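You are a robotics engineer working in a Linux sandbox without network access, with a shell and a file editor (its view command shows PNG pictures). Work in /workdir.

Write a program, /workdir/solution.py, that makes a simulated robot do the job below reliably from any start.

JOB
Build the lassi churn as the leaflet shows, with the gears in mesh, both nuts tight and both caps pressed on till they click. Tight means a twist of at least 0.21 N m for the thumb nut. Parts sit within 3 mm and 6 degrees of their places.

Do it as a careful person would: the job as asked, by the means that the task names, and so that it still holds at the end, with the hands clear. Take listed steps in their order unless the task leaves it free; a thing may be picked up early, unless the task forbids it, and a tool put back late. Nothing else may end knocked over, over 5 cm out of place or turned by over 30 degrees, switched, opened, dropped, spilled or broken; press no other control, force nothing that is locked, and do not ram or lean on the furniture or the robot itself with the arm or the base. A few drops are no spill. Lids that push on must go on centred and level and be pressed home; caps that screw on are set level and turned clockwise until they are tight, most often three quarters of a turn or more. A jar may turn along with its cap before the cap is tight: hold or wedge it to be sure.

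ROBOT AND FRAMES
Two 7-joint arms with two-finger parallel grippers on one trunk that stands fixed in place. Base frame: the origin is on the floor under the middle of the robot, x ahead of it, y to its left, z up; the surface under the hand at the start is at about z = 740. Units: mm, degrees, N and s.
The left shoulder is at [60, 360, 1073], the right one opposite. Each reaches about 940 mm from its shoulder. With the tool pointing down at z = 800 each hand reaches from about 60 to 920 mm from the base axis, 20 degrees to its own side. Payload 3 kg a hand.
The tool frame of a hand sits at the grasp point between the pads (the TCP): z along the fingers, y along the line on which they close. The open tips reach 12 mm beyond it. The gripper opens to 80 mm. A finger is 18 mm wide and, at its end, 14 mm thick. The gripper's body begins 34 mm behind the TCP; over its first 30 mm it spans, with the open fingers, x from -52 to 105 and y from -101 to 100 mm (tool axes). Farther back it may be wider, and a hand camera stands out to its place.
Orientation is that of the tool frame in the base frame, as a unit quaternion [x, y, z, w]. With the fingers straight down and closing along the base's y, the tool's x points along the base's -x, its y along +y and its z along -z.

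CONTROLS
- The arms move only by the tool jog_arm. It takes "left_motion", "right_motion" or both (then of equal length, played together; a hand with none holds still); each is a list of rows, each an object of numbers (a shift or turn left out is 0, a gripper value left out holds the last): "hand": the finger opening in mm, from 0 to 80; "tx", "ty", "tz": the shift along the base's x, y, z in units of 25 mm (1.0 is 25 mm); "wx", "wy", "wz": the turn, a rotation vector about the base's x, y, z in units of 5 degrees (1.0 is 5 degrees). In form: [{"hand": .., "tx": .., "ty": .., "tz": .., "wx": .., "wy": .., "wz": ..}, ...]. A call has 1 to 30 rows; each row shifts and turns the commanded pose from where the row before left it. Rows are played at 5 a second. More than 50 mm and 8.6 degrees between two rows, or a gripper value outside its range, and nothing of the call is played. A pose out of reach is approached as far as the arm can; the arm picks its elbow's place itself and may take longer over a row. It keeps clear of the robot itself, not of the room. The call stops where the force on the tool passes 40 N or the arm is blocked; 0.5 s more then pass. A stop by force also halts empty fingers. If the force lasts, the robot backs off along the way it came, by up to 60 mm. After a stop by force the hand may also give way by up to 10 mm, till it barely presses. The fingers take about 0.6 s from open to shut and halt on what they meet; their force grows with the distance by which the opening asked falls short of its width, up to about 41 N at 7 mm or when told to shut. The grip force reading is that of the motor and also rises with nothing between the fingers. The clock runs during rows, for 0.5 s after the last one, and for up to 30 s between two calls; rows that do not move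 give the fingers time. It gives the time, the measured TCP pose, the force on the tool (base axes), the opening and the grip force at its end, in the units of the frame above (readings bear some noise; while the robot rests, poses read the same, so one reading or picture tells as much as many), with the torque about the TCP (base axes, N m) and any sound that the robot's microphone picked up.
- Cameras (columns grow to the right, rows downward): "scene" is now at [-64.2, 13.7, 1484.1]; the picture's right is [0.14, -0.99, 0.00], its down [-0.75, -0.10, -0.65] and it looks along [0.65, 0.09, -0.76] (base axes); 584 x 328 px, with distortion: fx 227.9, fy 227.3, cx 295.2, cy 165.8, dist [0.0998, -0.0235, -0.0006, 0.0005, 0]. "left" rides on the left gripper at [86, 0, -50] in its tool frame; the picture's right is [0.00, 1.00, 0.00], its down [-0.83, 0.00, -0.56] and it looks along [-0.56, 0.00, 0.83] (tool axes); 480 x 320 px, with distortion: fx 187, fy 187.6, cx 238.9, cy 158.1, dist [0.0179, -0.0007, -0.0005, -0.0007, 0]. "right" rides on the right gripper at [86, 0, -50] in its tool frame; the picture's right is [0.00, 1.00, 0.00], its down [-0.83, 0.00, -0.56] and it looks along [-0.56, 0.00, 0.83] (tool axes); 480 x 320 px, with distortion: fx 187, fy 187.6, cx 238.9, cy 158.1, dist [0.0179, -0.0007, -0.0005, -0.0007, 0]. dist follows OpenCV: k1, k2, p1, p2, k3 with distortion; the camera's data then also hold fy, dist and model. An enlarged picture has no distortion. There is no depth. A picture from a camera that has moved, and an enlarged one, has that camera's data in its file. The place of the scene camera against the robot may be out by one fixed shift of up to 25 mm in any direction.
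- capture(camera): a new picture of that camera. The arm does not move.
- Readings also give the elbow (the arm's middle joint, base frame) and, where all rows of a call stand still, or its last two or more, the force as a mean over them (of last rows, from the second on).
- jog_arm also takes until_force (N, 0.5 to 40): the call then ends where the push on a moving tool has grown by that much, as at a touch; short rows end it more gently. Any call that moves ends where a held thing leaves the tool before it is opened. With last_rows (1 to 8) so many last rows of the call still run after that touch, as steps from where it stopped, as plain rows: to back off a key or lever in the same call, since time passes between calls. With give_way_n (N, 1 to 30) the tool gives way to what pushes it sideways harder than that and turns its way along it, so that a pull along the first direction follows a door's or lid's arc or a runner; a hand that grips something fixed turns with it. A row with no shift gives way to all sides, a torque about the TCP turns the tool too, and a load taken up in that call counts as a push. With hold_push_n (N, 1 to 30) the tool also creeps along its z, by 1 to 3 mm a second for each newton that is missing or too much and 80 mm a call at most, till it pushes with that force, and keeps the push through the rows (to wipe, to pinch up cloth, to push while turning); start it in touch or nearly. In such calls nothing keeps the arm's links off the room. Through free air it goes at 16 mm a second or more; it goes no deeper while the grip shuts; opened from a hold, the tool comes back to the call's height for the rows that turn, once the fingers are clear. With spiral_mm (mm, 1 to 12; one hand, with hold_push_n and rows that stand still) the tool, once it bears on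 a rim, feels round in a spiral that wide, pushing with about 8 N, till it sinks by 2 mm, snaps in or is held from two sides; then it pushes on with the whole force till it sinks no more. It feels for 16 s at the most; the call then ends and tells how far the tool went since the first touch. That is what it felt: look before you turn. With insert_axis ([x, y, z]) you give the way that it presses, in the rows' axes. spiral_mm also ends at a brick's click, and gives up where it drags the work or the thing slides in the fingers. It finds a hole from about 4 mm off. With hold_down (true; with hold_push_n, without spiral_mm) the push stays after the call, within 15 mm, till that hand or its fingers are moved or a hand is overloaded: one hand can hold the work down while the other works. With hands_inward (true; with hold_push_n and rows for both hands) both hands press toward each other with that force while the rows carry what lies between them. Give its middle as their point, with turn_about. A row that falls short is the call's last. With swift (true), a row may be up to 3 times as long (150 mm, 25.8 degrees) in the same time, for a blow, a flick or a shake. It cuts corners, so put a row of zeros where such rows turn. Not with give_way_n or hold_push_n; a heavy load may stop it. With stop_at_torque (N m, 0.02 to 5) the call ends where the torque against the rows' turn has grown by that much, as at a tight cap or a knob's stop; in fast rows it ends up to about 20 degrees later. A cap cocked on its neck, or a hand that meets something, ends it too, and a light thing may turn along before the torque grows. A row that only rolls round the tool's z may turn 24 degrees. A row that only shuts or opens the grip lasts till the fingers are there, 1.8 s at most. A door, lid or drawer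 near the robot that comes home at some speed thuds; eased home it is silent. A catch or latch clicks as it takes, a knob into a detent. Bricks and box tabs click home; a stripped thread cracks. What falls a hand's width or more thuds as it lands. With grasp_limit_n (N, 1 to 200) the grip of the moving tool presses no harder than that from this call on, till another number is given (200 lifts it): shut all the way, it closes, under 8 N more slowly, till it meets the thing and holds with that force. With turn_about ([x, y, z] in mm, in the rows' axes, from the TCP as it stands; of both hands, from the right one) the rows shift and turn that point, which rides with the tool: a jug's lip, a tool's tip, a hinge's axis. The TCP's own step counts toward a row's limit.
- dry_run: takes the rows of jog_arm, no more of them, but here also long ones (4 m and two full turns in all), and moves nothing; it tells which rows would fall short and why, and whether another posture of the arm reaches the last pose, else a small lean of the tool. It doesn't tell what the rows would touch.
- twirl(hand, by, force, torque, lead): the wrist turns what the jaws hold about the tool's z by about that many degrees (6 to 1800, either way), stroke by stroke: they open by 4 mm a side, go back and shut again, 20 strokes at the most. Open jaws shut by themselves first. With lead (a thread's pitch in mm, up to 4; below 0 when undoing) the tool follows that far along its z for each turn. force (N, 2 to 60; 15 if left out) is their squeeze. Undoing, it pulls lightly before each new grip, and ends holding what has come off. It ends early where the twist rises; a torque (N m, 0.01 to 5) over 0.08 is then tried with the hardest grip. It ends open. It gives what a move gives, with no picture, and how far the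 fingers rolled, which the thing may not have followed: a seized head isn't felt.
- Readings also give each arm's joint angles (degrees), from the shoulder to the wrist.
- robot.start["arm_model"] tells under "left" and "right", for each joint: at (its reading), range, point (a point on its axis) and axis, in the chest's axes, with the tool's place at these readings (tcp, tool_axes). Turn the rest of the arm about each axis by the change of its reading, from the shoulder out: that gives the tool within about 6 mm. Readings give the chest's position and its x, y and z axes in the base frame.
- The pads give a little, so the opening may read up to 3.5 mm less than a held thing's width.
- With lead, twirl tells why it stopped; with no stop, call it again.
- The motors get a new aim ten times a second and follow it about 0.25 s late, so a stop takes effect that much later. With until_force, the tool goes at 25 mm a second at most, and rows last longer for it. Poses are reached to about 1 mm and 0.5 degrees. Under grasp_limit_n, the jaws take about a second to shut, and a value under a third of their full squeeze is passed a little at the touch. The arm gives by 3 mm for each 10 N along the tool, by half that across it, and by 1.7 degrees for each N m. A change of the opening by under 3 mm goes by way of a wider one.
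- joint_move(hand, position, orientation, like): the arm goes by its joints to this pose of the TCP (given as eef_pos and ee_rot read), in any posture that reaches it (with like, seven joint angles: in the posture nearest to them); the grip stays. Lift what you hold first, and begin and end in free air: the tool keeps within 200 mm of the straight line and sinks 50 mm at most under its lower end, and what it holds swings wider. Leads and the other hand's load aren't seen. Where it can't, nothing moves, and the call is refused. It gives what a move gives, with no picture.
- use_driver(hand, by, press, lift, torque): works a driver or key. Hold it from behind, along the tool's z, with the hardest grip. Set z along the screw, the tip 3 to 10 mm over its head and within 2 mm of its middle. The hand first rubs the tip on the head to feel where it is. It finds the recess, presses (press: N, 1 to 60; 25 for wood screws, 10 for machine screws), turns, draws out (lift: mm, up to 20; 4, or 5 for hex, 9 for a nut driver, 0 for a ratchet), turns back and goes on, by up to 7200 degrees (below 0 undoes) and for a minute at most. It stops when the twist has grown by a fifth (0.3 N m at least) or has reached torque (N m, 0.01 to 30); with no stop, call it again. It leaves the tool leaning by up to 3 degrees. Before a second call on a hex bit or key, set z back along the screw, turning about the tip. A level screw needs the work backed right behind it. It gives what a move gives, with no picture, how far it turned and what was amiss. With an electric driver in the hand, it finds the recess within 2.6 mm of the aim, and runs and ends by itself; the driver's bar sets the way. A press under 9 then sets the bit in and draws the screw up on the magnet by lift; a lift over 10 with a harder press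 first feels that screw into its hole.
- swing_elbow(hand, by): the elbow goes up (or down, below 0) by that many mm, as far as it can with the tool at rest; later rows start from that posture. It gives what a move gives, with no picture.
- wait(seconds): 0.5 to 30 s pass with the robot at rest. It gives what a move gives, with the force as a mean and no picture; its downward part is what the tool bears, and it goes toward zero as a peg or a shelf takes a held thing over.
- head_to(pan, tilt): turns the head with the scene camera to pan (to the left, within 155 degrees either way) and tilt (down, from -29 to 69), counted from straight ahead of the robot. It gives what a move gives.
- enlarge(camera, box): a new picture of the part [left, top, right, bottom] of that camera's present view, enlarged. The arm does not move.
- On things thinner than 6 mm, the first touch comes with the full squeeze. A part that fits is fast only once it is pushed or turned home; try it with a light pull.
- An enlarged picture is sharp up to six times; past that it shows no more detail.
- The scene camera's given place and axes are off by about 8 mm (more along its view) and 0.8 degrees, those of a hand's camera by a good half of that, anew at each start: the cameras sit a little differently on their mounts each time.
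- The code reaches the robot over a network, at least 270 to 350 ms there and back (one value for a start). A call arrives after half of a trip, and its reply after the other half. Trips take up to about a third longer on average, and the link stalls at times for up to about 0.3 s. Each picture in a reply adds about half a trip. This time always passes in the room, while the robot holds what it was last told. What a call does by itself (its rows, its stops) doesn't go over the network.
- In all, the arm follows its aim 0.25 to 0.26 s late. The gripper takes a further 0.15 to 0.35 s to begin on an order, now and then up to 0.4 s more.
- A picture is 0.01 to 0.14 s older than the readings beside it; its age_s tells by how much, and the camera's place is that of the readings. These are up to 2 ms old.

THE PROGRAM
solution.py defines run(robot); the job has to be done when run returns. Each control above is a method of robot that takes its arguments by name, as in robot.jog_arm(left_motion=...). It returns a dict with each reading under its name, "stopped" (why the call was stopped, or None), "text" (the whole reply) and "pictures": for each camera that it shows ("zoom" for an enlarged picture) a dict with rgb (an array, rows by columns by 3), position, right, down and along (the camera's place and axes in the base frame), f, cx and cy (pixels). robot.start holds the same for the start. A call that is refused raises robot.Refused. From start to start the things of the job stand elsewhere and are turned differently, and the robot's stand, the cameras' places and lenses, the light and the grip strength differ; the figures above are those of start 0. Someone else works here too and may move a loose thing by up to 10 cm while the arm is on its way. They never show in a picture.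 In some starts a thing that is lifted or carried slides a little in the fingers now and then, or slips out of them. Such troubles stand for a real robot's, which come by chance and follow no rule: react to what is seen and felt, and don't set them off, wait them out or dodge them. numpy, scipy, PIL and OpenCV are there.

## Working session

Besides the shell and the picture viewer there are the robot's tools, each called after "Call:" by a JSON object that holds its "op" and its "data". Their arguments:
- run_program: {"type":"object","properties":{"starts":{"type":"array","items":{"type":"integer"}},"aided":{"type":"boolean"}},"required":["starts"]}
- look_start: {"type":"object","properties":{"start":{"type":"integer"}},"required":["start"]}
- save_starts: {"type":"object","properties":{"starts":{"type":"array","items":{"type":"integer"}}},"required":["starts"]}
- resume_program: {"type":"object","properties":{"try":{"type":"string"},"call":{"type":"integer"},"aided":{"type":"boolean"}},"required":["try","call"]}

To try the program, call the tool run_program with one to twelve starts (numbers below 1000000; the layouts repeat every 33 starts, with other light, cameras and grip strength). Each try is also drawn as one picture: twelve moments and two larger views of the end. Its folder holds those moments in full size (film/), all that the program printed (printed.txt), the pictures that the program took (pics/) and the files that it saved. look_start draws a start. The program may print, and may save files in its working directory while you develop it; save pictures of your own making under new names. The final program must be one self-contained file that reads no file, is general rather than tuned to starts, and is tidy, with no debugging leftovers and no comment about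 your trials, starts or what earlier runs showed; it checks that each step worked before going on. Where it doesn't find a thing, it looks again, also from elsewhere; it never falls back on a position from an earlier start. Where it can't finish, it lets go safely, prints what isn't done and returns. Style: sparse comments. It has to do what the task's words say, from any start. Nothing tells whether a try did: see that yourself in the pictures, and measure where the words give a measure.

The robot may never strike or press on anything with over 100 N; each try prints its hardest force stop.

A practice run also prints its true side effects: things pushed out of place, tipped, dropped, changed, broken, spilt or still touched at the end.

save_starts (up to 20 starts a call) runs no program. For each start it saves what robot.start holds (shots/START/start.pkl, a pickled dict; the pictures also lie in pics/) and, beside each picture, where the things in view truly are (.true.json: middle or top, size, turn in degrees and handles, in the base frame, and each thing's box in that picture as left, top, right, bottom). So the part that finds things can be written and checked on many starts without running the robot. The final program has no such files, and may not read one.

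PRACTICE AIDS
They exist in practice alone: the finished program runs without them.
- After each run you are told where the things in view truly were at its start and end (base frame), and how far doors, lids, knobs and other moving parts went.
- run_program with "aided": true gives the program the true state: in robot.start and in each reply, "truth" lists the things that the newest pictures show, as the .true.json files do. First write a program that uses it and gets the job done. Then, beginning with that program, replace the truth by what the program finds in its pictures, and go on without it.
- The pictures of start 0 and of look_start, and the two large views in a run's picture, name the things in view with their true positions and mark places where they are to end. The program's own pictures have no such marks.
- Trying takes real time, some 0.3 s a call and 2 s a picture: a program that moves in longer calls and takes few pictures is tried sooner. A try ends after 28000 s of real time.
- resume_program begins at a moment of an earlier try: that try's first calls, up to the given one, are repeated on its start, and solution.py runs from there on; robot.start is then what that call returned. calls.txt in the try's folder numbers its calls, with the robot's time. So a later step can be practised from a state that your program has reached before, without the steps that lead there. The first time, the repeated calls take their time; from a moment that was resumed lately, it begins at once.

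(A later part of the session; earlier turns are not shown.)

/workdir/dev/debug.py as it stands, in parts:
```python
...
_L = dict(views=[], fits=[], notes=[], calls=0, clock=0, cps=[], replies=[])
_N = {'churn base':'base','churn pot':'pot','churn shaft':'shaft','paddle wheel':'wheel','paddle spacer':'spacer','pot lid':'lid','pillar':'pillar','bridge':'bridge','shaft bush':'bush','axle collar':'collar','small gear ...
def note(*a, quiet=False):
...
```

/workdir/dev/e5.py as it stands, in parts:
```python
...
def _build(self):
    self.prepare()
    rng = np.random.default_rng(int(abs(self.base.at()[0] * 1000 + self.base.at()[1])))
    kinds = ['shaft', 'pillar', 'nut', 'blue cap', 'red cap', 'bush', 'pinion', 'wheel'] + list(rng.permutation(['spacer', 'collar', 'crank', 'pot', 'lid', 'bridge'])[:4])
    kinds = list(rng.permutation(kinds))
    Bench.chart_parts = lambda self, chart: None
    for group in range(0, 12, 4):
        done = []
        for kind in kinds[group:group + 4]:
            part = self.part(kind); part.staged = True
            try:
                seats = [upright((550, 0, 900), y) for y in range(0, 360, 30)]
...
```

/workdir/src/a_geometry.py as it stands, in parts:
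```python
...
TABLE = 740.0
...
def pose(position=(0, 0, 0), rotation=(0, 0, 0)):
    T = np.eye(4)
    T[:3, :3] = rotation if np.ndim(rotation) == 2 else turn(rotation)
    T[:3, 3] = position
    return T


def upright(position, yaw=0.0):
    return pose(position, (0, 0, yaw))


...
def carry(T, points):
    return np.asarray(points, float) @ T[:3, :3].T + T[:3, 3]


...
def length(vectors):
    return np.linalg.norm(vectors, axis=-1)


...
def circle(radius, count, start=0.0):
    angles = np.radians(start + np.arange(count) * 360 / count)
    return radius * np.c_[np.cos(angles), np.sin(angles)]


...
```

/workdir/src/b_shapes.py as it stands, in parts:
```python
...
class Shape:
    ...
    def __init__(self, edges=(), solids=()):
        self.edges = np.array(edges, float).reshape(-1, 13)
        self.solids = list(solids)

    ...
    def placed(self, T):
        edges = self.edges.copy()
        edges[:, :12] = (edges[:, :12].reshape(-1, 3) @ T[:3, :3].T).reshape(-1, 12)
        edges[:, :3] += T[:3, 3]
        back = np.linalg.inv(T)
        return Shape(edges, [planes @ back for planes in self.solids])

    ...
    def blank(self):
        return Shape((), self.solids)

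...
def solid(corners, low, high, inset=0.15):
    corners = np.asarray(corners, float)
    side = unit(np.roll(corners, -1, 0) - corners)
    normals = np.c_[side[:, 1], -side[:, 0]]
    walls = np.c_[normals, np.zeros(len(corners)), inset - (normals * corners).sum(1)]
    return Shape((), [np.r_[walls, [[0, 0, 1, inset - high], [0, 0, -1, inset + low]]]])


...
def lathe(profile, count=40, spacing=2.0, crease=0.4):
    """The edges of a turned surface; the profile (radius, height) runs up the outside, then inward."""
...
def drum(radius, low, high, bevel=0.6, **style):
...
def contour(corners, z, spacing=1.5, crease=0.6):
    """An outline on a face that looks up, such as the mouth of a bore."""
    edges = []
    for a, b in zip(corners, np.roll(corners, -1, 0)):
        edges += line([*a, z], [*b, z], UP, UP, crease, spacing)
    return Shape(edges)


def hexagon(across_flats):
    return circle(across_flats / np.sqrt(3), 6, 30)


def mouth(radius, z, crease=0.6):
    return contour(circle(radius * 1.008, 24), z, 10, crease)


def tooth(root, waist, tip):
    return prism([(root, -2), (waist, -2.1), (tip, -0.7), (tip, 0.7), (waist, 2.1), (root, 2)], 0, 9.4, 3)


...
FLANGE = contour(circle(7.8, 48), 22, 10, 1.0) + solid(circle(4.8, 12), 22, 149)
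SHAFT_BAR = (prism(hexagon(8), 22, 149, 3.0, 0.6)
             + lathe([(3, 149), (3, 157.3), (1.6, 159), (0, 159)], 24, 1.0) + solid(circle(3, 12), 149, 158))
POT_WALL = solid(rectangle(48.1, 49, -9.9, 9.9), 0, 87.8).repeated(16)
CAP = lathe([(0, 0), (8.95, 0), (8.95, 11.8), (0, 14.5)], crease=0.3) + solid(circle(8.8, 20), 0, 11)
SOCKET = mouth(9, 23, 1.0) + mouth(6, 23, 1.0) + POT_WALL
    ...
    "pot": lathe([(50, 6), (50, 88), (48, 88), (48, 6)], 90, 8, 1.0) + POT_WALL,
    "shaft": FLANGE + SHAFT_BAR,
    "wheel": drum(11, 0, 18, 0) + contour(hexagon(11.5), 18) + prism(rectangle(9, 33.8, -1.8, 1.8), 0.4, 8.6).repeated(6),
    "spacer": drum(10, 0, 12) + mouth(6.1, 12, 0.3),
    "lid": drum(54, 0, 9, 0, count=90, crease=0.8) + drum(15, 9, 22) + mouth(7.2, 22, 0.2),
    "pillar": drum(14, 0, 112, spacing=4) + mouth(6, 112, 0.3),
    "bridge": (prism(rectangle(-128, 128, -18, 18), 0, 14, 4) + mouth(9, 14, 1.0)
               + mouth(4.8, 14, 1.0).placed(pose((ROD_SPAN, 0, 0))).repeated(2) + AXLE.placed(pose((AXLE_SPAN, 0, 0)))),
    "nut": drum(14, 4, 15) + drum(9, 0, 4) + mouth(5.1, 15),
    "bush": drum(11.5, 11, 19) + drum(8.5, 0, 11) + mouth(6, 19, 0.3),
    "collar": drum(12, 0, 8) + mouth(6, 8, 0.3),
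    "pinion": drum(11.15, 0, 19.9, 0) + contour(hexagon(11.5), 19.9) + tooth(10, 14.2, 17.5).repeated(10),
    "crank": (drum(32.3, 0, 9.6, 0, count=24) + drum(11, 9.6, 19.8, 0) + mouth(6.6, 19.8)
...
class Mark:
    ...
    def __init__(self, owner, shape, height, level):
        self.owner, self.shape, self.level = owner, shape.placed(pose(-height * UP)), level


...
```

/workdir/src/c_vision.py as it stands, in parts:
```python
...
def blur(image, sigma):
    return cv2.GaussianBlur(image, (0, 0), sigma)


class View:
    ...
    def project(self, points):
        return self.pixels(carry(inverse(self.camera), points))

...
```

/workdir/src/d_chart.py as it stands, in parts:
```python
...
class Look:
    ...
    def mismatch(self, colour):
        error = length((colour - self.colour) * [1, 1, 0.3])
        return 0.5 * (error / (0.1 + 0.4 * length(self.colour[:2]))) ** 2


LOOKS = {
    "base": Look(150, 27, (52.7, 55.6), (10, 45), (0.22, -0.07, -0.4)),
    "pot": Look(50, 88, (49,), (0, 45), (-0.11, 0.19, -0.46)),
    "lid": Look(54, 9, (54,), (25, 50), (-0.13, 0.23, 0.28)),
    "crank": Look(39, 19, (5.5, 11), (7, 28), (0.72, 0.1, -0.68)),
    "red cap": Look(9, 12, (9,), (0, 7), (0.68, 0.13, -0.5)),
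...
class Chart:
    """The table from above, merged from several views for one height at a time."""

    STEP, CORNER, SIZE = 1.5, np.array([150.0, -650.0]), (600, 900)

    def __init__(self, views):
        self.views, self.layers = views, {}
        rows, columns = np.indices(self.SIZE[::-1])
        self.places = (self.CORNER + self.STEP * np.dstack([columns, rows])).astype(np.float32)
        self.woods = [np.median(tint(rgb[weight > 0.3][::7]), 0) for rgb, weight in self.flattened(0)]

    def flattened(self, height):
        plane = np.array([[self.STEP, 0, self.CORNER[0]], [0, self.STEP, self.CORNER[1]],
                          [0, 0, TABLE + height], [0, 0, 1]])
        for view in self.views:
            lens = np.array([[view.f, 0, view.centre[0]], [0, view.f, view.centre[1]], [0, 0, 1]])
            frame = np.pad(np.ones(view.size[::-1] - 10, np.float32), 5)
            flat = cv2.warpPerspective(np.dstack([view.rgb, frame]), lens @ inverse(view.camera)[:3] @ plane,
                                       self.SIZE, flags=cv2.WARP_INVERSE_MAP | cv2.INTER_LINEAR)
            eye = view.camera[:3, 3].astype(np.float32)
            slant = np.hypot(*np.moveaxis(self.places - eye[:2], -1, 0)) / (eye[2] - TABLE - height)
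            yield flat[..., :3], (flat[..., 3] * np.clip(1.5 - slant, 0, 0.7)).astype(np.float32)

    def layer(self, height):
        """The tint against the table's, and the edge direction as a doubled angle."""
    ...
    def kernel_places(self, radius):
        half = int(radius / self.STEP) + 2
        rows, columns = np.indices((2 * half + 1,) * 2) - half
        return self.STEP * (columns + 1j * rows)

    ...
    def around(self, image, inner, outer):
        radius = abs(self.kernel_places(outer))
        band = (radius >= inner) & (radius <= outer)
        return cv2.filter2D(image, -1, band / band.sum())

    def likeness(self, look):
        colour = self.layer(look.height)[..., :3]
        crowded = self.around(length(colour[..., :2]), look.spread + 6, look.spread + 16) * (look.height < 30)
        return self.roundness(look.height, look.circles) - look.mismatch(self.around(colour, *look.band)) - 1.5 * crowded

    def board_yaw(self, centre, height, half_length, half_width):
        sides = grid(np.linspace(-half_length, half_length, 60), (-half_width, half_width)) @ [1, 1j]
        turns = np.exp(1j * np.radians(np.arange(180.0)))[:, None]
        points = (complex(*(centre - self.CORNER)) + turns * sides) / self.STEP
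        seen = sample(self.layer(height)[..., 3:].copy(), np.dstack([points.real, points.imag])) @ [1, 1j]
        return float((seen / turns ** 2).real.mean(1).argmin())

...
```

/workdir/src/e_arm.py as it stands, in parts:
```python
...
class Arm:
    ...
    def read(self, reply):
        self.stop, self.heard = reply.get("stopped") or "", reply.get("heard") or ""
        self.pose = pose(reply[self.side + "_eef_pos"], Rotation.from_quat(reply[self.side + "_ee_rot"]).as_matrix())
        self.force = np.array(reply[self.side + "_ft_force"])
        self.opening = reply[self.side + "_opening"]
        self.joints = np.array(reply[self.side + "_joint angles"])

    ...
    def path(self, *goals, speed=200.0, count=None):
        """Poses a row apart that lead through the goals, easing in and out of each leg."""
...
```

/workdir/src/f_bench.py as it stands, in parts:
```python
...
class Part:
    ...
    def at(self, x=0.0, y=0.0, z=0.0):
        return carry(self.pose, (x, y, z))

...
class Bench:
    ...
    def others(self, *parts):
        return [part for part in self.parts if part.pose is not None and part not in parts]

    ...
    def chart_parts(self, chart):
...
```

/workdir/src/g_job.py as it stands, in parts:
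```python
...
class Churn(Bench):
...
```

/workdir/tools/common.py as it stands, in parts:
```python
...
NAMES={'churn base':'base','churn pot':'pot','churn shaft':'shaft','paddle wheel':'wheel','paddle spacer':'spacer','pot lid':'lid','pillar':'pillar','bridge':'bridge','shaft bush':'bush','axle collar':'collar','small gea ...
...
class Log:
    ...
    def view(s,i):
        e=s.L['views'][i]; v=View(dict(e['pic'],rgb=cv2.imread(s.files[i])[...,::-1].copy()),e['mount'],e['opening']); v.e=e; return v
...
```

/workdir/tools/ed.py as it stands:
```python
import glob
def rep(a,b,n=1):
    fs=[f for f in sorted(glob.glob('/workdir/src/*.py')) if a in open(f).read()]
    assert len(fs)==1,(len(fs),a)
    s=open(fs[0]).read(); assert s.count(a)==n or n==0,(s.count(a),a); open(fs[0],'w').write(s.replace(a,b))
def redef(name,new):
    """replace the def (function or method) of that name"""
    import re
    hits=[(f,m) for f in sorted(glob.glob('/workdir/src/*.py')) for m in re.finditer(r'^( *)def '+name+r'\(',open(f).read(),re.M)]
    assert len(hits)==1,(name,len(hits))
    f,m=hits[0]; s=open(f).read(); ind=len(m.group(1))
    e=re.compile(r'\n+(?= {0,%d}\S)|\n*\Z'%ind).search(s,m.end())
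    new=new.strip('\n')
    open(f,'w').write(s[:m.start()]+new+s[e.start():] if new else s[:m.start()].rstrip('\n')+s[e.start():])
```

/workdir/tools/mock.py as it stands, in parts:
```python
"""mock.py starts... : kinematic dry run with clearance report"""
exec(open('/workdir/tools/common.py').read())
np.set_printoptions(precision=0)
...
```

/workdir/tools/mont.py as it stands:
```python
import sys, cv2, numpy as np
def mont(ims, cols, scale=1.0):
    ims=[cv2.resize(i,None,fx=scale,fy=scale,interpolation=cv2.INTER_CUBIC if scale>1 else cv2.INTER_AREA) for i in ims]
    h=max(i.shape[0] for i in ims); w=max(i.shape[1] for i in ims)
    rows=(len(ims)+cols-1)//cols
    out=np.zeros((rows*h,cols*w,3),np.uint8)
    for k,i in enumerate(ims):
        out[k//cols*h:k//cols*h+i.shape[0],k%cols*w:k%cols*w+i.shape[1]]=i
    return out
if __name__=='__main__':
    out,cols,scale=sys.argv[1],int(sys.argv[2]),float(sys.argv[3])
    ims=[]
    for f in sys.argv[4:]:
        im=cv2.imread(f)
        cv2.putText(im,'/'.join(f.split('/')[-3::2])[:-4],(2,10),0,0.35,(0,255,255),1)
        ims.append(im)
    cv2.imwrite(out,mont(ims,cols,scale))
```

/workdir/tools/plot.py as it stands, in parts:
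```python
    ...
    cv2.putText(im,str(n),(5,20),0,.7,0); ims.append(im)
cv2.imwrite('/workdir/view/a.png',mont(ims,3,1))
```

```bash
cd /workdir && cat > tools/drops.py <<'E'
exec(open('/workdir/tools/common.py').read())
NAMES.update({'shaft cap':'blue cap','axle cap':'red cap'})
class FakeR:
    class Refused(Exception): pass
    start=pickle.load(open('/workdir/shots/0/start.pkl','rb'))
def bench_from(state):
    s=pickle.loads(state); b=Churn(FakeR()); vars(b).update(s['bench'])
    for p,d in zip(b.parts,s['parts']): vars(p).update({k:d[k] for k in d if k not in('height',)})
    for a,d in zip(b.arms,s['arms']): vars(a).update(d); a.load=None
    return b
def cases(runs=(0,2,3,4,6,7,15)):
    for n in runs:
        G=Log(f'017_start{n}')
        for k,(n0,done,state) in enumerate(G.L.get('surveys',[])):
            b=bench_from(state)
            first=[G.view(i) for i in range(4,16)]
            for v in first: v.camera=v.tool@b.arms[v.e['side']=='right'].mount
            views=[G.view(i) for i in range(n0,n0+12)]
            tr=[]
            for v in views:
                for t in v.e['truth'] or []:
                    if t['name'] in NAMES and 'centre' in t and not any(u['name']==t['name'] and length(np.subtract(u['centre'],t['centre']))<8 for u in tr): tr.append(t)
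            yield n,k,G,b,first,views,done,tr
E
cat > /tmp/a.py <<'E'
exec(open('/workdir/tools/drops.py').read())
ims=[]
for n,k,G,b,first,views,done,tr in cases((0,4)):
    if k!=2: continue
    t=time.time(); A,B=Chart(first),Chart(views); a,c=A.layer(8)[...,:3],B.layer(8)[...,:3]; print(time.time()-t)
    def rgb(c):
        g=c[...,2]-(c[...,0]+c[...,1])/3
        return np.clip(150*np.exp(np.dstack([g+c[...,1],g,g+c[...,0]])),0,255).astype(np.uint8)
    im=rgb(c).copy(); d=np.clip(length(blur(c-a,1.5)*[1,1,.3])/.3*255,0,255).astype(np.uint8); d=np.dstack([d]*3)
    for t in tr:
        if t['tilt']>20: 
            p=((np.array(t['centre'][:2])-B.CORNER)/B.STEP).astype(int); cv2.putText(im,NAMES[t['name']]+str(t['tilt']),tuple(p+[10,0]),0,.4,(0,0,0))
    ims+=[im,d]
cv2.imwrite('/workdir/view/a.png',cv2.resize(np.hstack(ims),None,fx=.8,fy=.8,interpolation=cv2.INTER_AREA))
E
python3 /tmp/a.py
```

```text
0.6994860172271729
0.670100212097168
```

View /workdir/view/a.png

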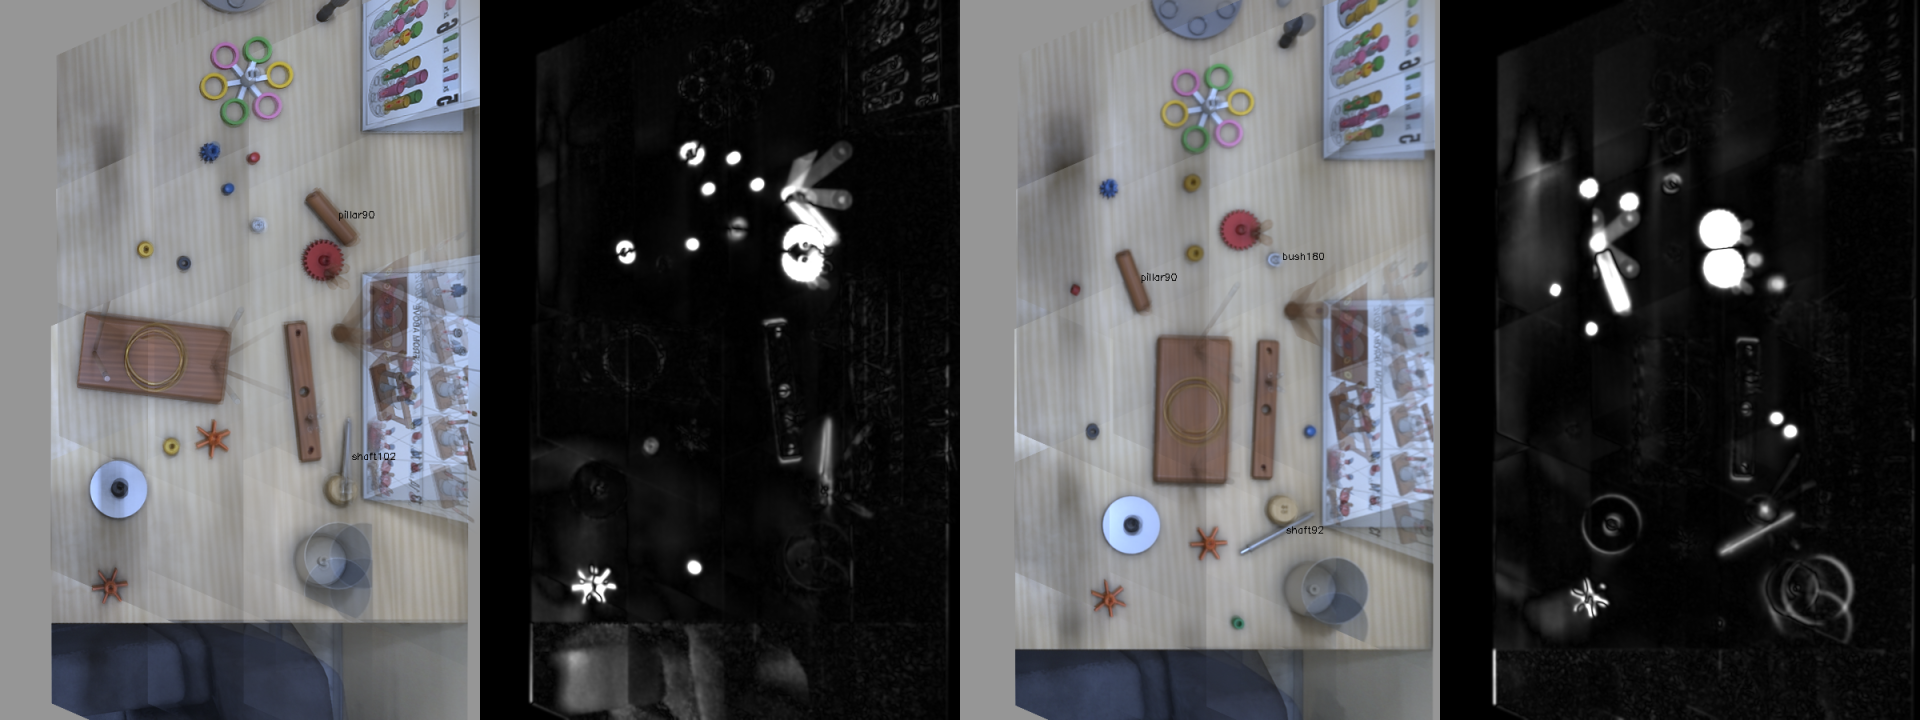

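```bash
cd /workdir && grep -h "survey" runs/01[567]_*/notes.txt | python3 -c "
import sys,re,collections
d=collections.defaultdict(list)
for l in sys.stdin:
    m=re.search(r'survey ([a-z ]+) \[.*\] \S+ (\S+)',l)
    if m: d[m[1]].append(float(m[2]))
for k,v in d.items(): v=sorted(v); print(k,len(v),v[:3],v[len(v)//2],v[-1])
"
cat > /tmp/a.py <<'E'
exec(open('/workdir/tools/drops.py').read())
import collections
D=collections.defaultdict(list)
for n,k,G,b,first,views,done,tr in cases():
    if k!=2: continue
    B=Chart(views); c=blur(B.layer(10)[...,:3],1.5)
    for t in tr:
        if t['centre'][2]<762:
            p=np.round((np.array(t['centre'][:2])-B.CORNER)/B.STEP).astype(int); kind=NAMES[t['name']]
            if kind in('shaft','pillar') or t['tilt']>20: print(n,kind,t['tilt'],t['centre'],c[p[1],p[0]],B.around(c,5,8)[p[1],p[0]],LOOKS[kind].colour)
E
python3 /tmp/a.py | sort -k2,2
```

```text
base 24 [0.74, 0.75, 0.78] 0.82 0.86
pot 24 [0.84, 0.87, 0.87] 0.92 0.93
lid 46 [0.79, 0.81, 0.81] 0.85 0.91
crank 63 [0.34, 0.42, 0.42] 0.6 0.68
red cap 63 [0.57, 0.57, 0.57] 0.82 0.87
wheel 91 [0.33, 0.36, 0.38] 0.6 0.71
pinion 63 [0.72, 0.72, 0.72] 0.77 0.82
bridge 59 [0.38, 0.45, 0.49] 0.57 0.67
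pillar 104 [0.0, -0.0, 0.01] 0.75 0.85
nut 125 [0.43, 0.46, 0.48] 0.83 0.88
bush 63 [0.5, 0.82, 0.84] 0.9 0.93
spacer 46 [0.5, 0.68, 0.71] 0.76 0.83
blue cap 63 [0.78, 0.79, 0.79] 0.82 0.87
collar 63 [0.54, 0.56, 0.56] 0.69 0.76
shaft 45 [-0.03, -0.02, -0.02] 0.34 0.48
15 bush 180 [463.0, 202.0, 749.0] [-0.1   0.18 -0.07] [-0.1   0.18  0.07] [-0.12  0.21  0.31]
4 bush 180 [739.0, -164.0, 749.0] [-0.09  0.17 -0.08] [-0.09  0.17 -0.07] [-0.12  0.21  0.31]
6 bush 75 [687.0, 12.0, 751.0] [-0.12  0.2   0.32] [-0.1   0.17  0.15] [-0.12  0.21  0.31]
15 collar 180 [774.0, -314.0, 744.0] [-0.02  0.07 -1.11] [-0.06  0.14 -0.89] [-0.07  0.16 -0.69]
3 collar 180 [451.0, -363.0, 744.0] [ 0.01  0.07 -0.78] [-0.05  0.15 -0.54] [-0.07  0.16 -0.69]
6 collar 180 [845.0, -138.0, 744.0] [-0.04  0.1  -1.24] [-0.04  0.11 -0.83] [-0.07  0.16 -0.69]
2 nut 180 [478.0, 28.0, 747.0] [ 0.14 -0.68 -0.73] [ 0.09 -0.6  -0.29] [ 0.08 -0.5  -0.21]
6 nut 180 [424.0, -101.0, 747.0] [ 0.15 -0.67 -0.77] [ 0.1  -0.59 -0.44] [ 0.08 -0.5  -0.21]
0 pillar 90 [769.0, -241.0, 754.0] [ 0.26 -0.14 -0.59] [ 0.26 -0.16 -0.6 ] [ 0.24 -0.13 -0.53]
15 pillar 90 [705.0, -44.0, 754.0] [ 0.25 -0.13 -0.4 ] [ 0.26 -0.17 -0.45] [ 0.24 -0.13 -0.53]
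2 pillar 90 [621.0, -186.0, 754.0] [ 0.24 -0.1  -0.4 ] [ 0.26 -0.14 -0.46] [ 0.24 -0.13 -0.53]
4 pillar 90 [473.0, -124.0, 754.0] [ 0.24 -0.1  -0.43] [ 0.25 -0.14 -0.5 ] [ 0.24 -0.13 -0.53]
6 pillar 90 [512.0, -190.0, 754.0] [ 0.25 -0.11 -0.44] [ 0.26 -0.15 -0.49] [ 0.24 -0.13 -0.53]
15 pinion 180 [551.0, -388.0, 750.0] [-0.37  0.51 -0.73] [-0.35  0.5  -0.86] [-0.34  0.48 -0.55]
7 pinion 118 [765.0, -211.0, 755.0] [-0.43  0.57 -0.93] [-0.42  0.57 -0.83] [-0.34  0.48 -0.55]
0 shaft 102 [794.0, 211.0, 759.0] [ 0.01  0.   -0.41] [-0.    0.02 -0.32] [ 0.04 -0.1  -0.06]
15 shaft 102 [765.0, 424.0, 760.0] [-0.02  0.03 -0.31] [-0.02  0.03 -0.27] [ 0.04 -0.1  -0.06]
2 shaft 101 [753.0, 188.0, 758.0] [-0.03  0.08 -0.18] [-0.02  0.05 -0.18] [ 0.04 -0.1  -0.06]
3 shaft 101 [769.0, 150.0, 759.0] [-0.    0.04 -0.27] [ 0.    0.02 -0.29] [ 0.04 -0.1  -0.06]
4 shaft 92 [746.0, 349.0, 746.0] [-0.07  0.14 -0.04] [-0.04  0.07 -0.22] [ 0.04 -0.1  -0.06]
6 shaft 101 [681.0, 304.0, 759.0] [-0.02  0.05 -0.26] [-0.02  0.04 -0.24] [ 0.04 -0.1  -0.06]
7 shaft 92 [766.0, 318.0, 746.0] [-0.05  0.1  -0.08] [-0.03  0.08 -0.12] [ 0.04 -0.1  -0.06]
3 wheel 180 [500.0, 419.0, 749.0] [ 0.55 -0.37 -0.86] [ 0.54 -0.37 -0.54] [ 0.49 -0.24 -0.31]
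```

```bash
cd /workdir && cat > /tmp/a.py <<'E'
exec(open('/workdir/tools/drops.py').read())
ims=[]
for n in (0,2,3,4,6,7,15):
    G=Log(f'017_start{n}')
    for kind,n0,t in G.L['drops']:
        if t['tilt']>20 and kind not in('pillar','collar','spacer') and not (kind=='shaft' and n in(0,3,6)):
            im=np.clip(255*(G.view(n0+1).rgb[...,::-1]/255.)**(1/1.3),0,255).astype(np.uint8).copy(); cv2.putText(im,f"{n} v{n0} {kind} {t['tilt']}",(2,22),0,.8,(0,255,255),2); ims.append(im)
cv2.imwrite('/workdir/view/a.png',mont(ims,5,.7))
E
python3 /tmp/a.py
```

```text
(no output)
```

View /workdir/view/a.png

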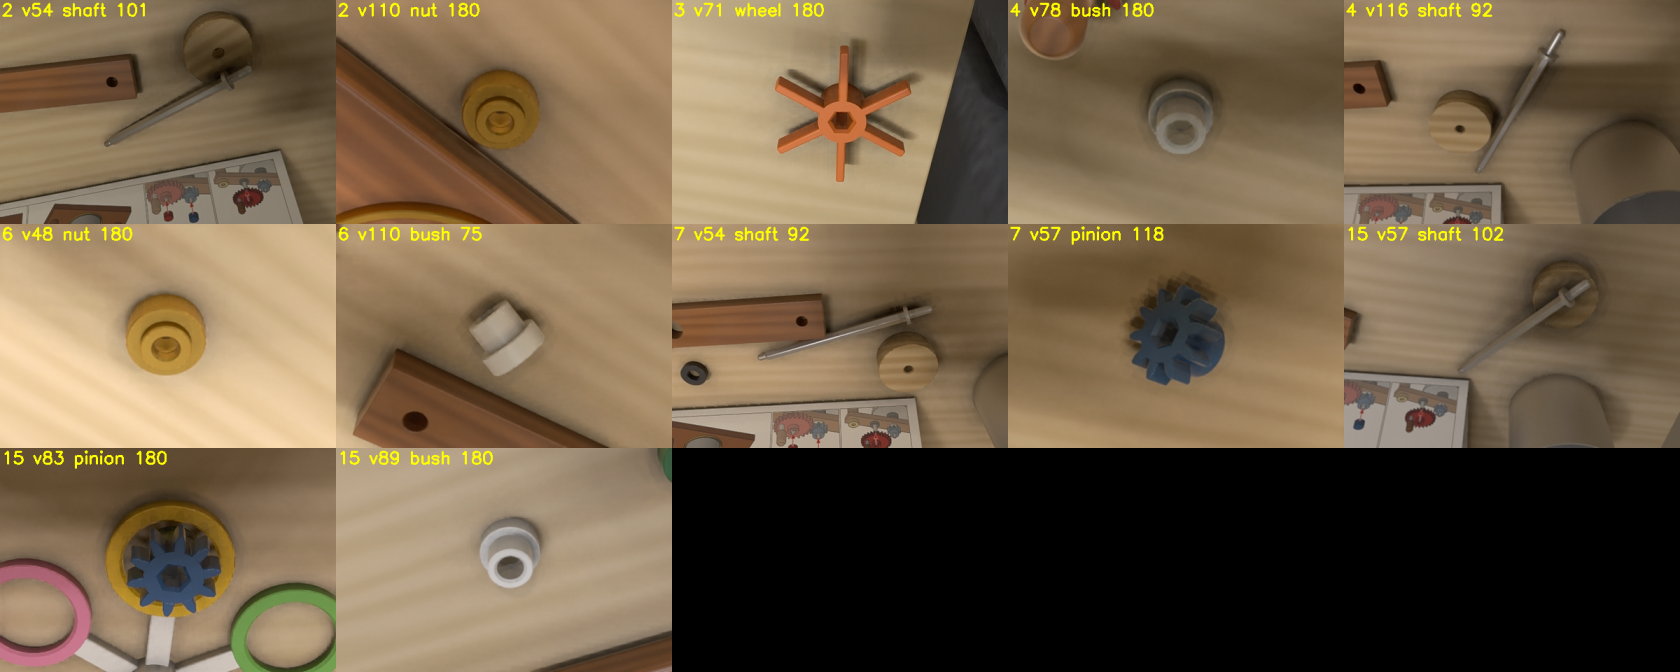

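```bash
cd /workdir && mkdir -p bak && cp -r src bak/src_2100 && cat > /tmp/e.py <<'E'
import sys; sys.path.insert(0,'/workdir/tools')
from ed import *
rep('''def tooth(root''','''def underside(shape):
    return shape.placed(pose(rotation=(180, 0, 0)))


def bore(radius, height, crease=0.6):
    return mouth(radius, height, crease) + underside(mouth(radius, 0, crease))


def keyway(height):
    return contour(hexagon(11.5), height) + underside(contour(hexagon(11.5), 0))


def tooth(root''')
rep('''CAP = lathe([(0, 0), (8.95, 0), (8.95, 11.8), (0, 14.5)], crease=0.3) + solid(circle(8.8, 20), 0, 11)''',
'''CAP = (lathe([(0, 0), (8.95, 0), (8.95, 11.8), (0, 14.5)], crease=0.3) + solid(circle(8.8, 20), 0, 11)
       + underside(mouth(3.5, 0, 1.0)))''')
rep('''"shaft": FLANGE + SHAFT_BAR,''','''"shaft": drum(3, 0, 19, count=16) + drum(7.8, 19, 22, 0, count=48, crease=1.0) + FLANGE.blank() + SHAFT_BAR,''')
rep('contour(hexagon(11.5), 18)','keyway(18)'); rep('contour(hexagon(11.5), 19.9)','keyway(19.9)')
rep('mouth(6.1, 12, 0.3)','bore(6.1, 12, 0.3)'); rep('mouth(6, 112, 0.3)','bore(6, 112, 0.3)'); rep('mouth(5.1, 15)','bore(5.1, 15)')
rep('mouth(6, 19, 0.3)','bore(6, 19, 0.3)'); rep('mouth(6, 8, 0.3)','bore(6, 8, 0.3)')
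rep('''    """The table from above, merged from several views for one height at a time."""''','''    """The table from above, merged from several views for one height at a time, leaving out some point clouds."""''')
rep('''    def __init__(self, views):
        self.views, self.layers = views, {}''','''    def __init__(self, views, without=()):
        self.views, self.without, self.layers = views, without, {}''')
rep('''            frame = np.pad(np.ones(view.size[::-1] - 10, np.float32), 5)
''','''            frame = np.pad(np.ones(view.size[::-1] - 4, np.float32), 2)
            for cloud in self.without:
                cv2.fillConvexPoly(frame, cv2.convexHull(view.project(cloud).astype(np.int32)), 0)
            frame = cv2.erode(frame, np.ones((7, 7)))
''')
rep('''    def board_yaw(''','''    def streaks(self, half_length, half_width):
        """How well edges run along a bar through each place, at the turn that suits best."""
        layer, offset, best = self.layer(12), self.kernel_places(half_length), 0
        for along in np.exp(1j * np.radians(np.arange(0, 180, 4))):
            bar = (abs((offset / along).real) < half_length) & (abs((offset / along).imag) < half_width)
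            edges = layer[..., 3:] @ np.float32([-(along ** 2).real, -(along ** 2).imag])
            best = np.maximum(best, cv2.filter2D(edges, -1, bar / bar.sum()))
        return best

    def hints(self, kind):
        """How much each place looks like a part of this kind, whichever way up it lies."""
        look = LOOKS[kind]
        if kind == "shaft":
            return np.maximum(self.likeness(look), 2 * self.streaks(80, 7))
        match = np.exp(-2 * look.mismatch(self.layer(12)[..., :3]))
        size = min(max(look.spread, look.height / 2), 50) / 2
        return np.maximum(self.likeness(look), 2 * blur(match, size / self.STEP))

    def board_yaw(''')
E
python3 /tmp/e.py && cat > /tmp/a.py <<'E'
exec(open('/workdir/tools/drops.py').read())
def tpose(part,t):
    return None
import re
for n,k,G,b,first,views,done,tr in cases([int(a) for a in sys.argv[1:]]):
    if k==0:
        b0=Churn(FakeR()); b0.chart_parts(Chart(first)); firsts=[carry(p.pose,p.shape.cloud) for p in b0.parts[1:]]; extra=[]
    for i,home in sorted(done,key=lambda d:list(LOOKS).index(b.parts[d[0]].kind)):
        part=b.parts[i]; t0=time.time()
        known=[carry(p.pose,p.shape.cloud) for p in b.others(b.base)]+extra
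        A,B=Chart(first,known+firsts),Chart(views,known)
        merit=B.hints(part.kind)-A.hints(part.kind); out=[]
        ts=[t for t in tr if NAMES[t['name']]==part.kind and all(length(np.array(t['centre'][:2])-p.at()[:2])>12 for p in b.others() if p.kind==part.kind)]
        for _ in range(3):
            j=np.unravel_index(merit.argmax(),merit.shape); spot=B.places[j]
            out.append((np.round(spot-(ts[0]['centre'][:2] if ts else 0)).astype(int).tolist(),round(float(merit[j]),2)))
            if _==0: best=spot
            merit[length(B.places-spot)<max(25,part.height/2)]=-9
        print(n,k,part.kind,ts[0]['tilt'] if ts else '?',*out,round(time.time()-t0,1))
        c=ts[0]['centre'][:2] if ts else best
        if ts and ts[0]['tilt']>45 and part.height>100: 
            if part.kind=='pillar': extra.append(np.c_[c+circle(57,12),np.full(12,755)])
        else: extra.append(carry(upright((*c,TABLE),ts[0]['yaw'] if ts else 0),part.shape.cloud))
E
export OMP_NUM_THREADS=1; python3 /tmp/a.py 0 2 3 4 > /tmp/o1 & python3 /tmp/a.py 6 7 15 > /tmp/o2; wait; cat /tmp/o1 /tmp/o2 | sort -k3,3 | tr -d ',()'
```

```text
0 1 blue cap ? [578 -296] 1.6 [735 594] 0.14 [710 592] 0.1 1.4
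15 2 blue cap ? [484 -240] 1.61 [1028 242] 0.09 [806 386] 0.08 1.5
2 0 blue cap ? [549 -222] 1.5 [330 698] 0.36 [288 678] 0.23 1.4
3 0 blue cap ? [756 -134] 1.61 [318 698] 0.04 [255 642] 0.04 1.4
4 2 blue cap ? [426 -294] 1.69 [806 158] 1.59 [693 376] 0.16 1.4
6 0 blue cap ? [548 -8] 1.7 [576 -120] 1.48 [314 698] 0.45 1.3
7 2 blue cap ? [614 -161] 1.54 [428 620] 0.26 [478 620] 0.25 1.3
0 0 bridge 0 [-11 -65] 0.95 [-8 -40] 0.93 [-12 -90] 0.9 1.9
15 2 bridge 0 [18 36] 0.9 [4 14] 0.88 [30 59] 0.87 2.2
2 1 bridge 0 [4 56] 0.94 [0 31] 0.92 [-8 -29] 0.9 2.1
4 0 bridge 0 [-6 58] 0.97 [-4 32] 0.95 [-8 84] 0.93 2.2
6 1 bridge 0 [-2 62] 0.93 [-2 37] 0.91 [-4 88] 0.89 2.0
7 2 bridge 0 [-3 58] 0.91 [-3 33] 0.9 [-3 84] 0.88 2.3
0 1 bush 0 [2 -2] 0.91 [212 -423] 0.23 [234 498] 0.18 2.2
15 1 bush 180 [-6 0] 1.05 [564 42] 0.43 [-178 254] 0.31 2.2
4 1 bush 180 [-4 0] 0.97 [-288 -56] 0.32 [-34 56] 0.18 2.2
6 2 bush 75 [-2 -2] 1.17 [345 -401] 0.36 [345 -426] 0.35 1.9
7 1 bush 0 [4 0] 0.88 [282 356] 0.51 [271 399] 0.47 2.1
15 0 collar 180 [-6 3] 1.23 [16 714] 0.5 [-40 776] 0.5 2.0
2 2 collar 0 [7 5] 0.53 [168 304] 0.45 [193 210] 0.41 2.2
3 1 collar 180 [-1 4] 1.14 [-139 37] 0.24 [-136 12] 0.17 2.0
6 0 collar 180 [-10 0] 1.1 [-280 22] 0.48 [-298 146] 0.41 1.8
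0 0 crank 0 [-6 -4] 1.32 [-22 19] 0.97 [19 -12] 0.94 1.8
2 1 crank 0 [0 3] 1.31 [-14 -20] 0.95 [-8 28] 0.89 2.0
3 1 crank 0 [1 6] 1.32 [-26 6] 0.95 [10 -20] 0.92 2.3
4 1 crank 0 [-4 0] 1.42 [4 26] 0.97 [18 -14] 0.96 2.1
6 2 crank 0 [-1 0] 1.44 [-24 15] 1.03 [-16 -22] 1.02 2.0
15 0 lid 0 [-16 -9] 1.07 [-16 16] 1.02 [8 -16] 1.02 2.4
3 2 lid 0 [-18 4] 0.82 [12 4] 0.81 [-3 -16] 0.8 2.1
4 0 lid 0 [-1 -6] 1.11 [-8 18] 1.08 [17 12] 1.07 2.4
6 1 lid 0 [-16 -2] 1.05 [0 -22] 1.0 [-4 20] 1.0 1.9
7 0 lid 0 [-8 -5] 1.08 [16 2] 1.05 [-5 20] 1.04 2.1
0 2 nut 0 [-2 -3] 1.23 [6 21] 0.15 [498 -468] 0.13 2.1
15 0 nut 0 [-4 -1] 1.31 [20 6] 0.24 [14 -19] 0.13 2.1
2 2 nut 180 [-4 0] 1.28 [230 206] 0.25 [-12 -24] 0.14 2.1
4 2 nut 0 [-4 5] 0.93 [4 -19] 0.31 [169 611] 0.29 2.0
6 0 nut 180 [-6 3] 1.32 [2 -21] 0.34 [20 0] 0.15 1.8
7 1 nut 0 [-5 2] 1.34 [258 296] 0.33 [19 -5] 0.22 2.1
0 1 pillar 90 [2 -1] 0.66 [41 40] 0.36 [-37 -42] 0.35 2.0
15 2 pillar 90 [2 4] 0.67 [-18 -48] 0.44 [21 57] 0.38 2.1
2 1 pillar 90 [6 10] 0.73 [-21 -40] 0.46 [38 56] 0.3 2.0
3 0 pillar 0 [0 1] 0.6 [47 32] 0.3 [52 -24] 0.22 2.0
4 1 pillar 90 [4 8] 0.69 [-16 -44] 0.42 [24 60] 0.33 2.1
6 1 pillar 90 [4 6] 0.68 [-23 -43] 0.42 [36 53] 0.32 2.1
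7 2 pillar 0 [0 2] 0.57 [-284 328] 0.29 [52 22] 0.29 2.1
0 0 pinion 0 [-5 0] 1.24 [19 -8] 0.29 [13 18] 0.21 1.9
15 1 pinion 180 [2 -1] 1.18 [-90 590] 0.21 [10 -25] 0.16 2.3
2 0 pinion 0 [-2 1] 1.39 [98 -112] 0.69 [-127 810] 0.29 2.1
7 0 pinion 118 [0 -1] 1.24 [24 -8] 0.28 [-24 6] 0.26 2.1
0 2 pot 0 [45 19] 1.17 [52 -24] 0.84 [3 32] 0.78 2.0
4 2 pot 0 [48 26] 1.17 [62 -16] 0.79 [4 18] 0.75 2.1
7 0 pot 0 [52 28] 1.3 [44 -15] 0.9 [10 15] 0.83 2.1
0 2 red cap ? [626 -354] 1.56 [868 -95] 0.07 [944 -500] 0.07 1.4
15 2 red cap ? [524 -260] 1.55 [696 86] 0.28 [734 148] 0.27 1.5
3 2 red cap ? [652 -438] 1.34 [891 -644] 0.07 [912 30] 0.05 1.4
4 1 red cap ? [366 -107] 1.37 [486 -95] 0.29 [477 -119] 0.28 1.5
6 1 red cap ? [576 -314] 1.35 [735 -4] 0.33 [734 218] 0.31 1.3
7 1 red cap ? [720 336] 1.37 [868 340] 0.58 [876 -395] 0.06 1.4
0 2 shaft 102 [2 -4] 0.8 [1 75] 0.53 [-488 444] 0.38 4.2
15 0 shaft 102 [8 -3] 0.75 [258 111] 0.47 [-38 63] 0.34 4.4
2 0 shaft 101 [2 5] 0.89 [22 -73] 0.47 [-39 74] 0.33 4.3
3 2 shaft 101 [2 -8] 0.83 [0 72] 0.46 [5 -88] 0.44 4.9
4 2 shaft 92 [0 -2] 0.93 [-436 -682] 0.35 [-304 -567] 0.3 4.4
6 2 shaft 101 [8 -28] 0.82 [-16 48] 0.58 [-208 -566] 0.27 4.3
7 0 shaft 92 [-8 6] 0.85 [32 222] 0.44 [-30 84] 0.38 4.5
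0 0 spacer 0 [644 -957] 0.05 [325 -922] 0.04 [325 -1050] 0.03 1.3
7 1 spacer 0 [-3 2] 1.2 [348 -924] 0.07 [306 -786] 0.05 1.4
0 1 wheel 0 [0 -2] 0.58 [422 -680] 0.56 [406 -700] 0.55 1.9
15 1 wheel 0 [-1 -2] 0.57 [-19 16] 0.36 [-8 -26] 0.35 2.2
2 0 wheel 0 [-4 -2] 0.72 [4 -26] 0.4 [20 6] 0.39 2.1
3 1 wheel 180 [0 0] 0.74 [-24 8] 0.42 [24 -7] 0.41 2.1
4 0 wheel 0 [-4 -1] 0.68 [287 -288] 0.6 [288 -313] 0.57 1.9
6 2 wheel 0 [-2 -4] 0.66 [-26 -12] 0.39 [-20 14] 0.37 2.0
7 2 wheel 0 [326 -314] 0.68 [326 -339] 0.64 [326 -288] 0.64 2.2
```

```bash
cd /workdir && grep -h -E "(DROP|LANDED|GONE) spacer" runs/017_*/notes.txt; grep -h "survey" runs/017_start0/notes.txt | head -20 | cut -c1-80;  python3 - <<'E'
import pickle
L=pickle.load(open('/workdir/runs/017_start0/log.pkl','rb'))
print([(k,n) for k,n,t in L['drops']])
E
```

```text
[62 133s] DROP spacer [553.3 413.8 740. ] 118 32
[164 316s] DROP spacer [579.1 295.8 739.9] 47 22
[215 417s] LANDED spacer [579.1 295.8] [549. 289. 746.] [-30.1  -6.8] 0 [740.0, 752.0]
. [24 32s] survey base [433.5  22.  740. ] 7 0.84
. [24 32s] survey pot [754.5 400.  740. ] 0 0.93
. [24 32s] survey lid [373.5 266.5 740. ] 0 0.89
. [24 32s] survey crank [ 754.5 -191.   740. ] 0 0.62
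. [24 32s] survey red cap [ 666.  -303.5  740. ] 0 0.74
. [24 32s] survey wheel [373.5 445.  740. ] 0 0.62
. [24 32s] survey wheel [550.5 172.  740. ] 0 0.43
. [24 32s] survey pinion [ 547.5 -359.   740. ] 0 0.75
. [24 32s] survey bridge [717.   80.5 740. ] 82 0.38
. [24 32s] survey pillar [ 729.  -285.5  740. ] 0 0.77
. [24 32s] survey pillar [789.  -24.5 740. ] 0 0.43
. [24 32s] survey nut [ 423.  -171.5  740. ] 0 0.83
. [24 32s] survey nut [472.5 185.5 740. ] 0 0.63
. [24 32s] survey bush [ 625.5 -213.5  740. ] 0 0.84
. [24 32s] survey spacer [555.  413.5 740. ] 0 0.83
. [24 32s] survey blue cap [ 544.5 -191.   740. ] 0 0.86
. [24 32s] survey collar [ 493.5 -155.   740. ] 0 0.7
. [24 32s] survey shaft [787.5 266.5 744. ] 0 0.37
[('crank', 46), ('bridge', 49), ('pinion', 52), ('wheel', 79), ('bush', 82), ('pillar', 85), ('nut', 114), ('pot', 117), ('shaft', 120)]
```

```bash
cd /workdir && cat > /tmp/b.py <<'E'
exec(open('/workdir/tools/drops.py').read())
for n,k,G,b,first,views,done,tr in cases([0]):
    print([(t['centre'],t['tilt']) for t in tr if NAMES[t['name']]=='spacer'])
    ims=[]
    for v in views:
        im=v.rgb[...,::-1].copy()
        for t in v.e['truth']:
            if t['name']=='paddle spacer': cv2.circle(im,tuple(v.project(np.array(t['centre'])).astype(int)),18,(0,0,255)); ims.append(im)
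    cv2.imwrite('view/a.png',mont(ims,3,1)); break
E
python3 /tmp/b.py
```

```text
[([290.0, 484.0, 6.0], 0)]
```

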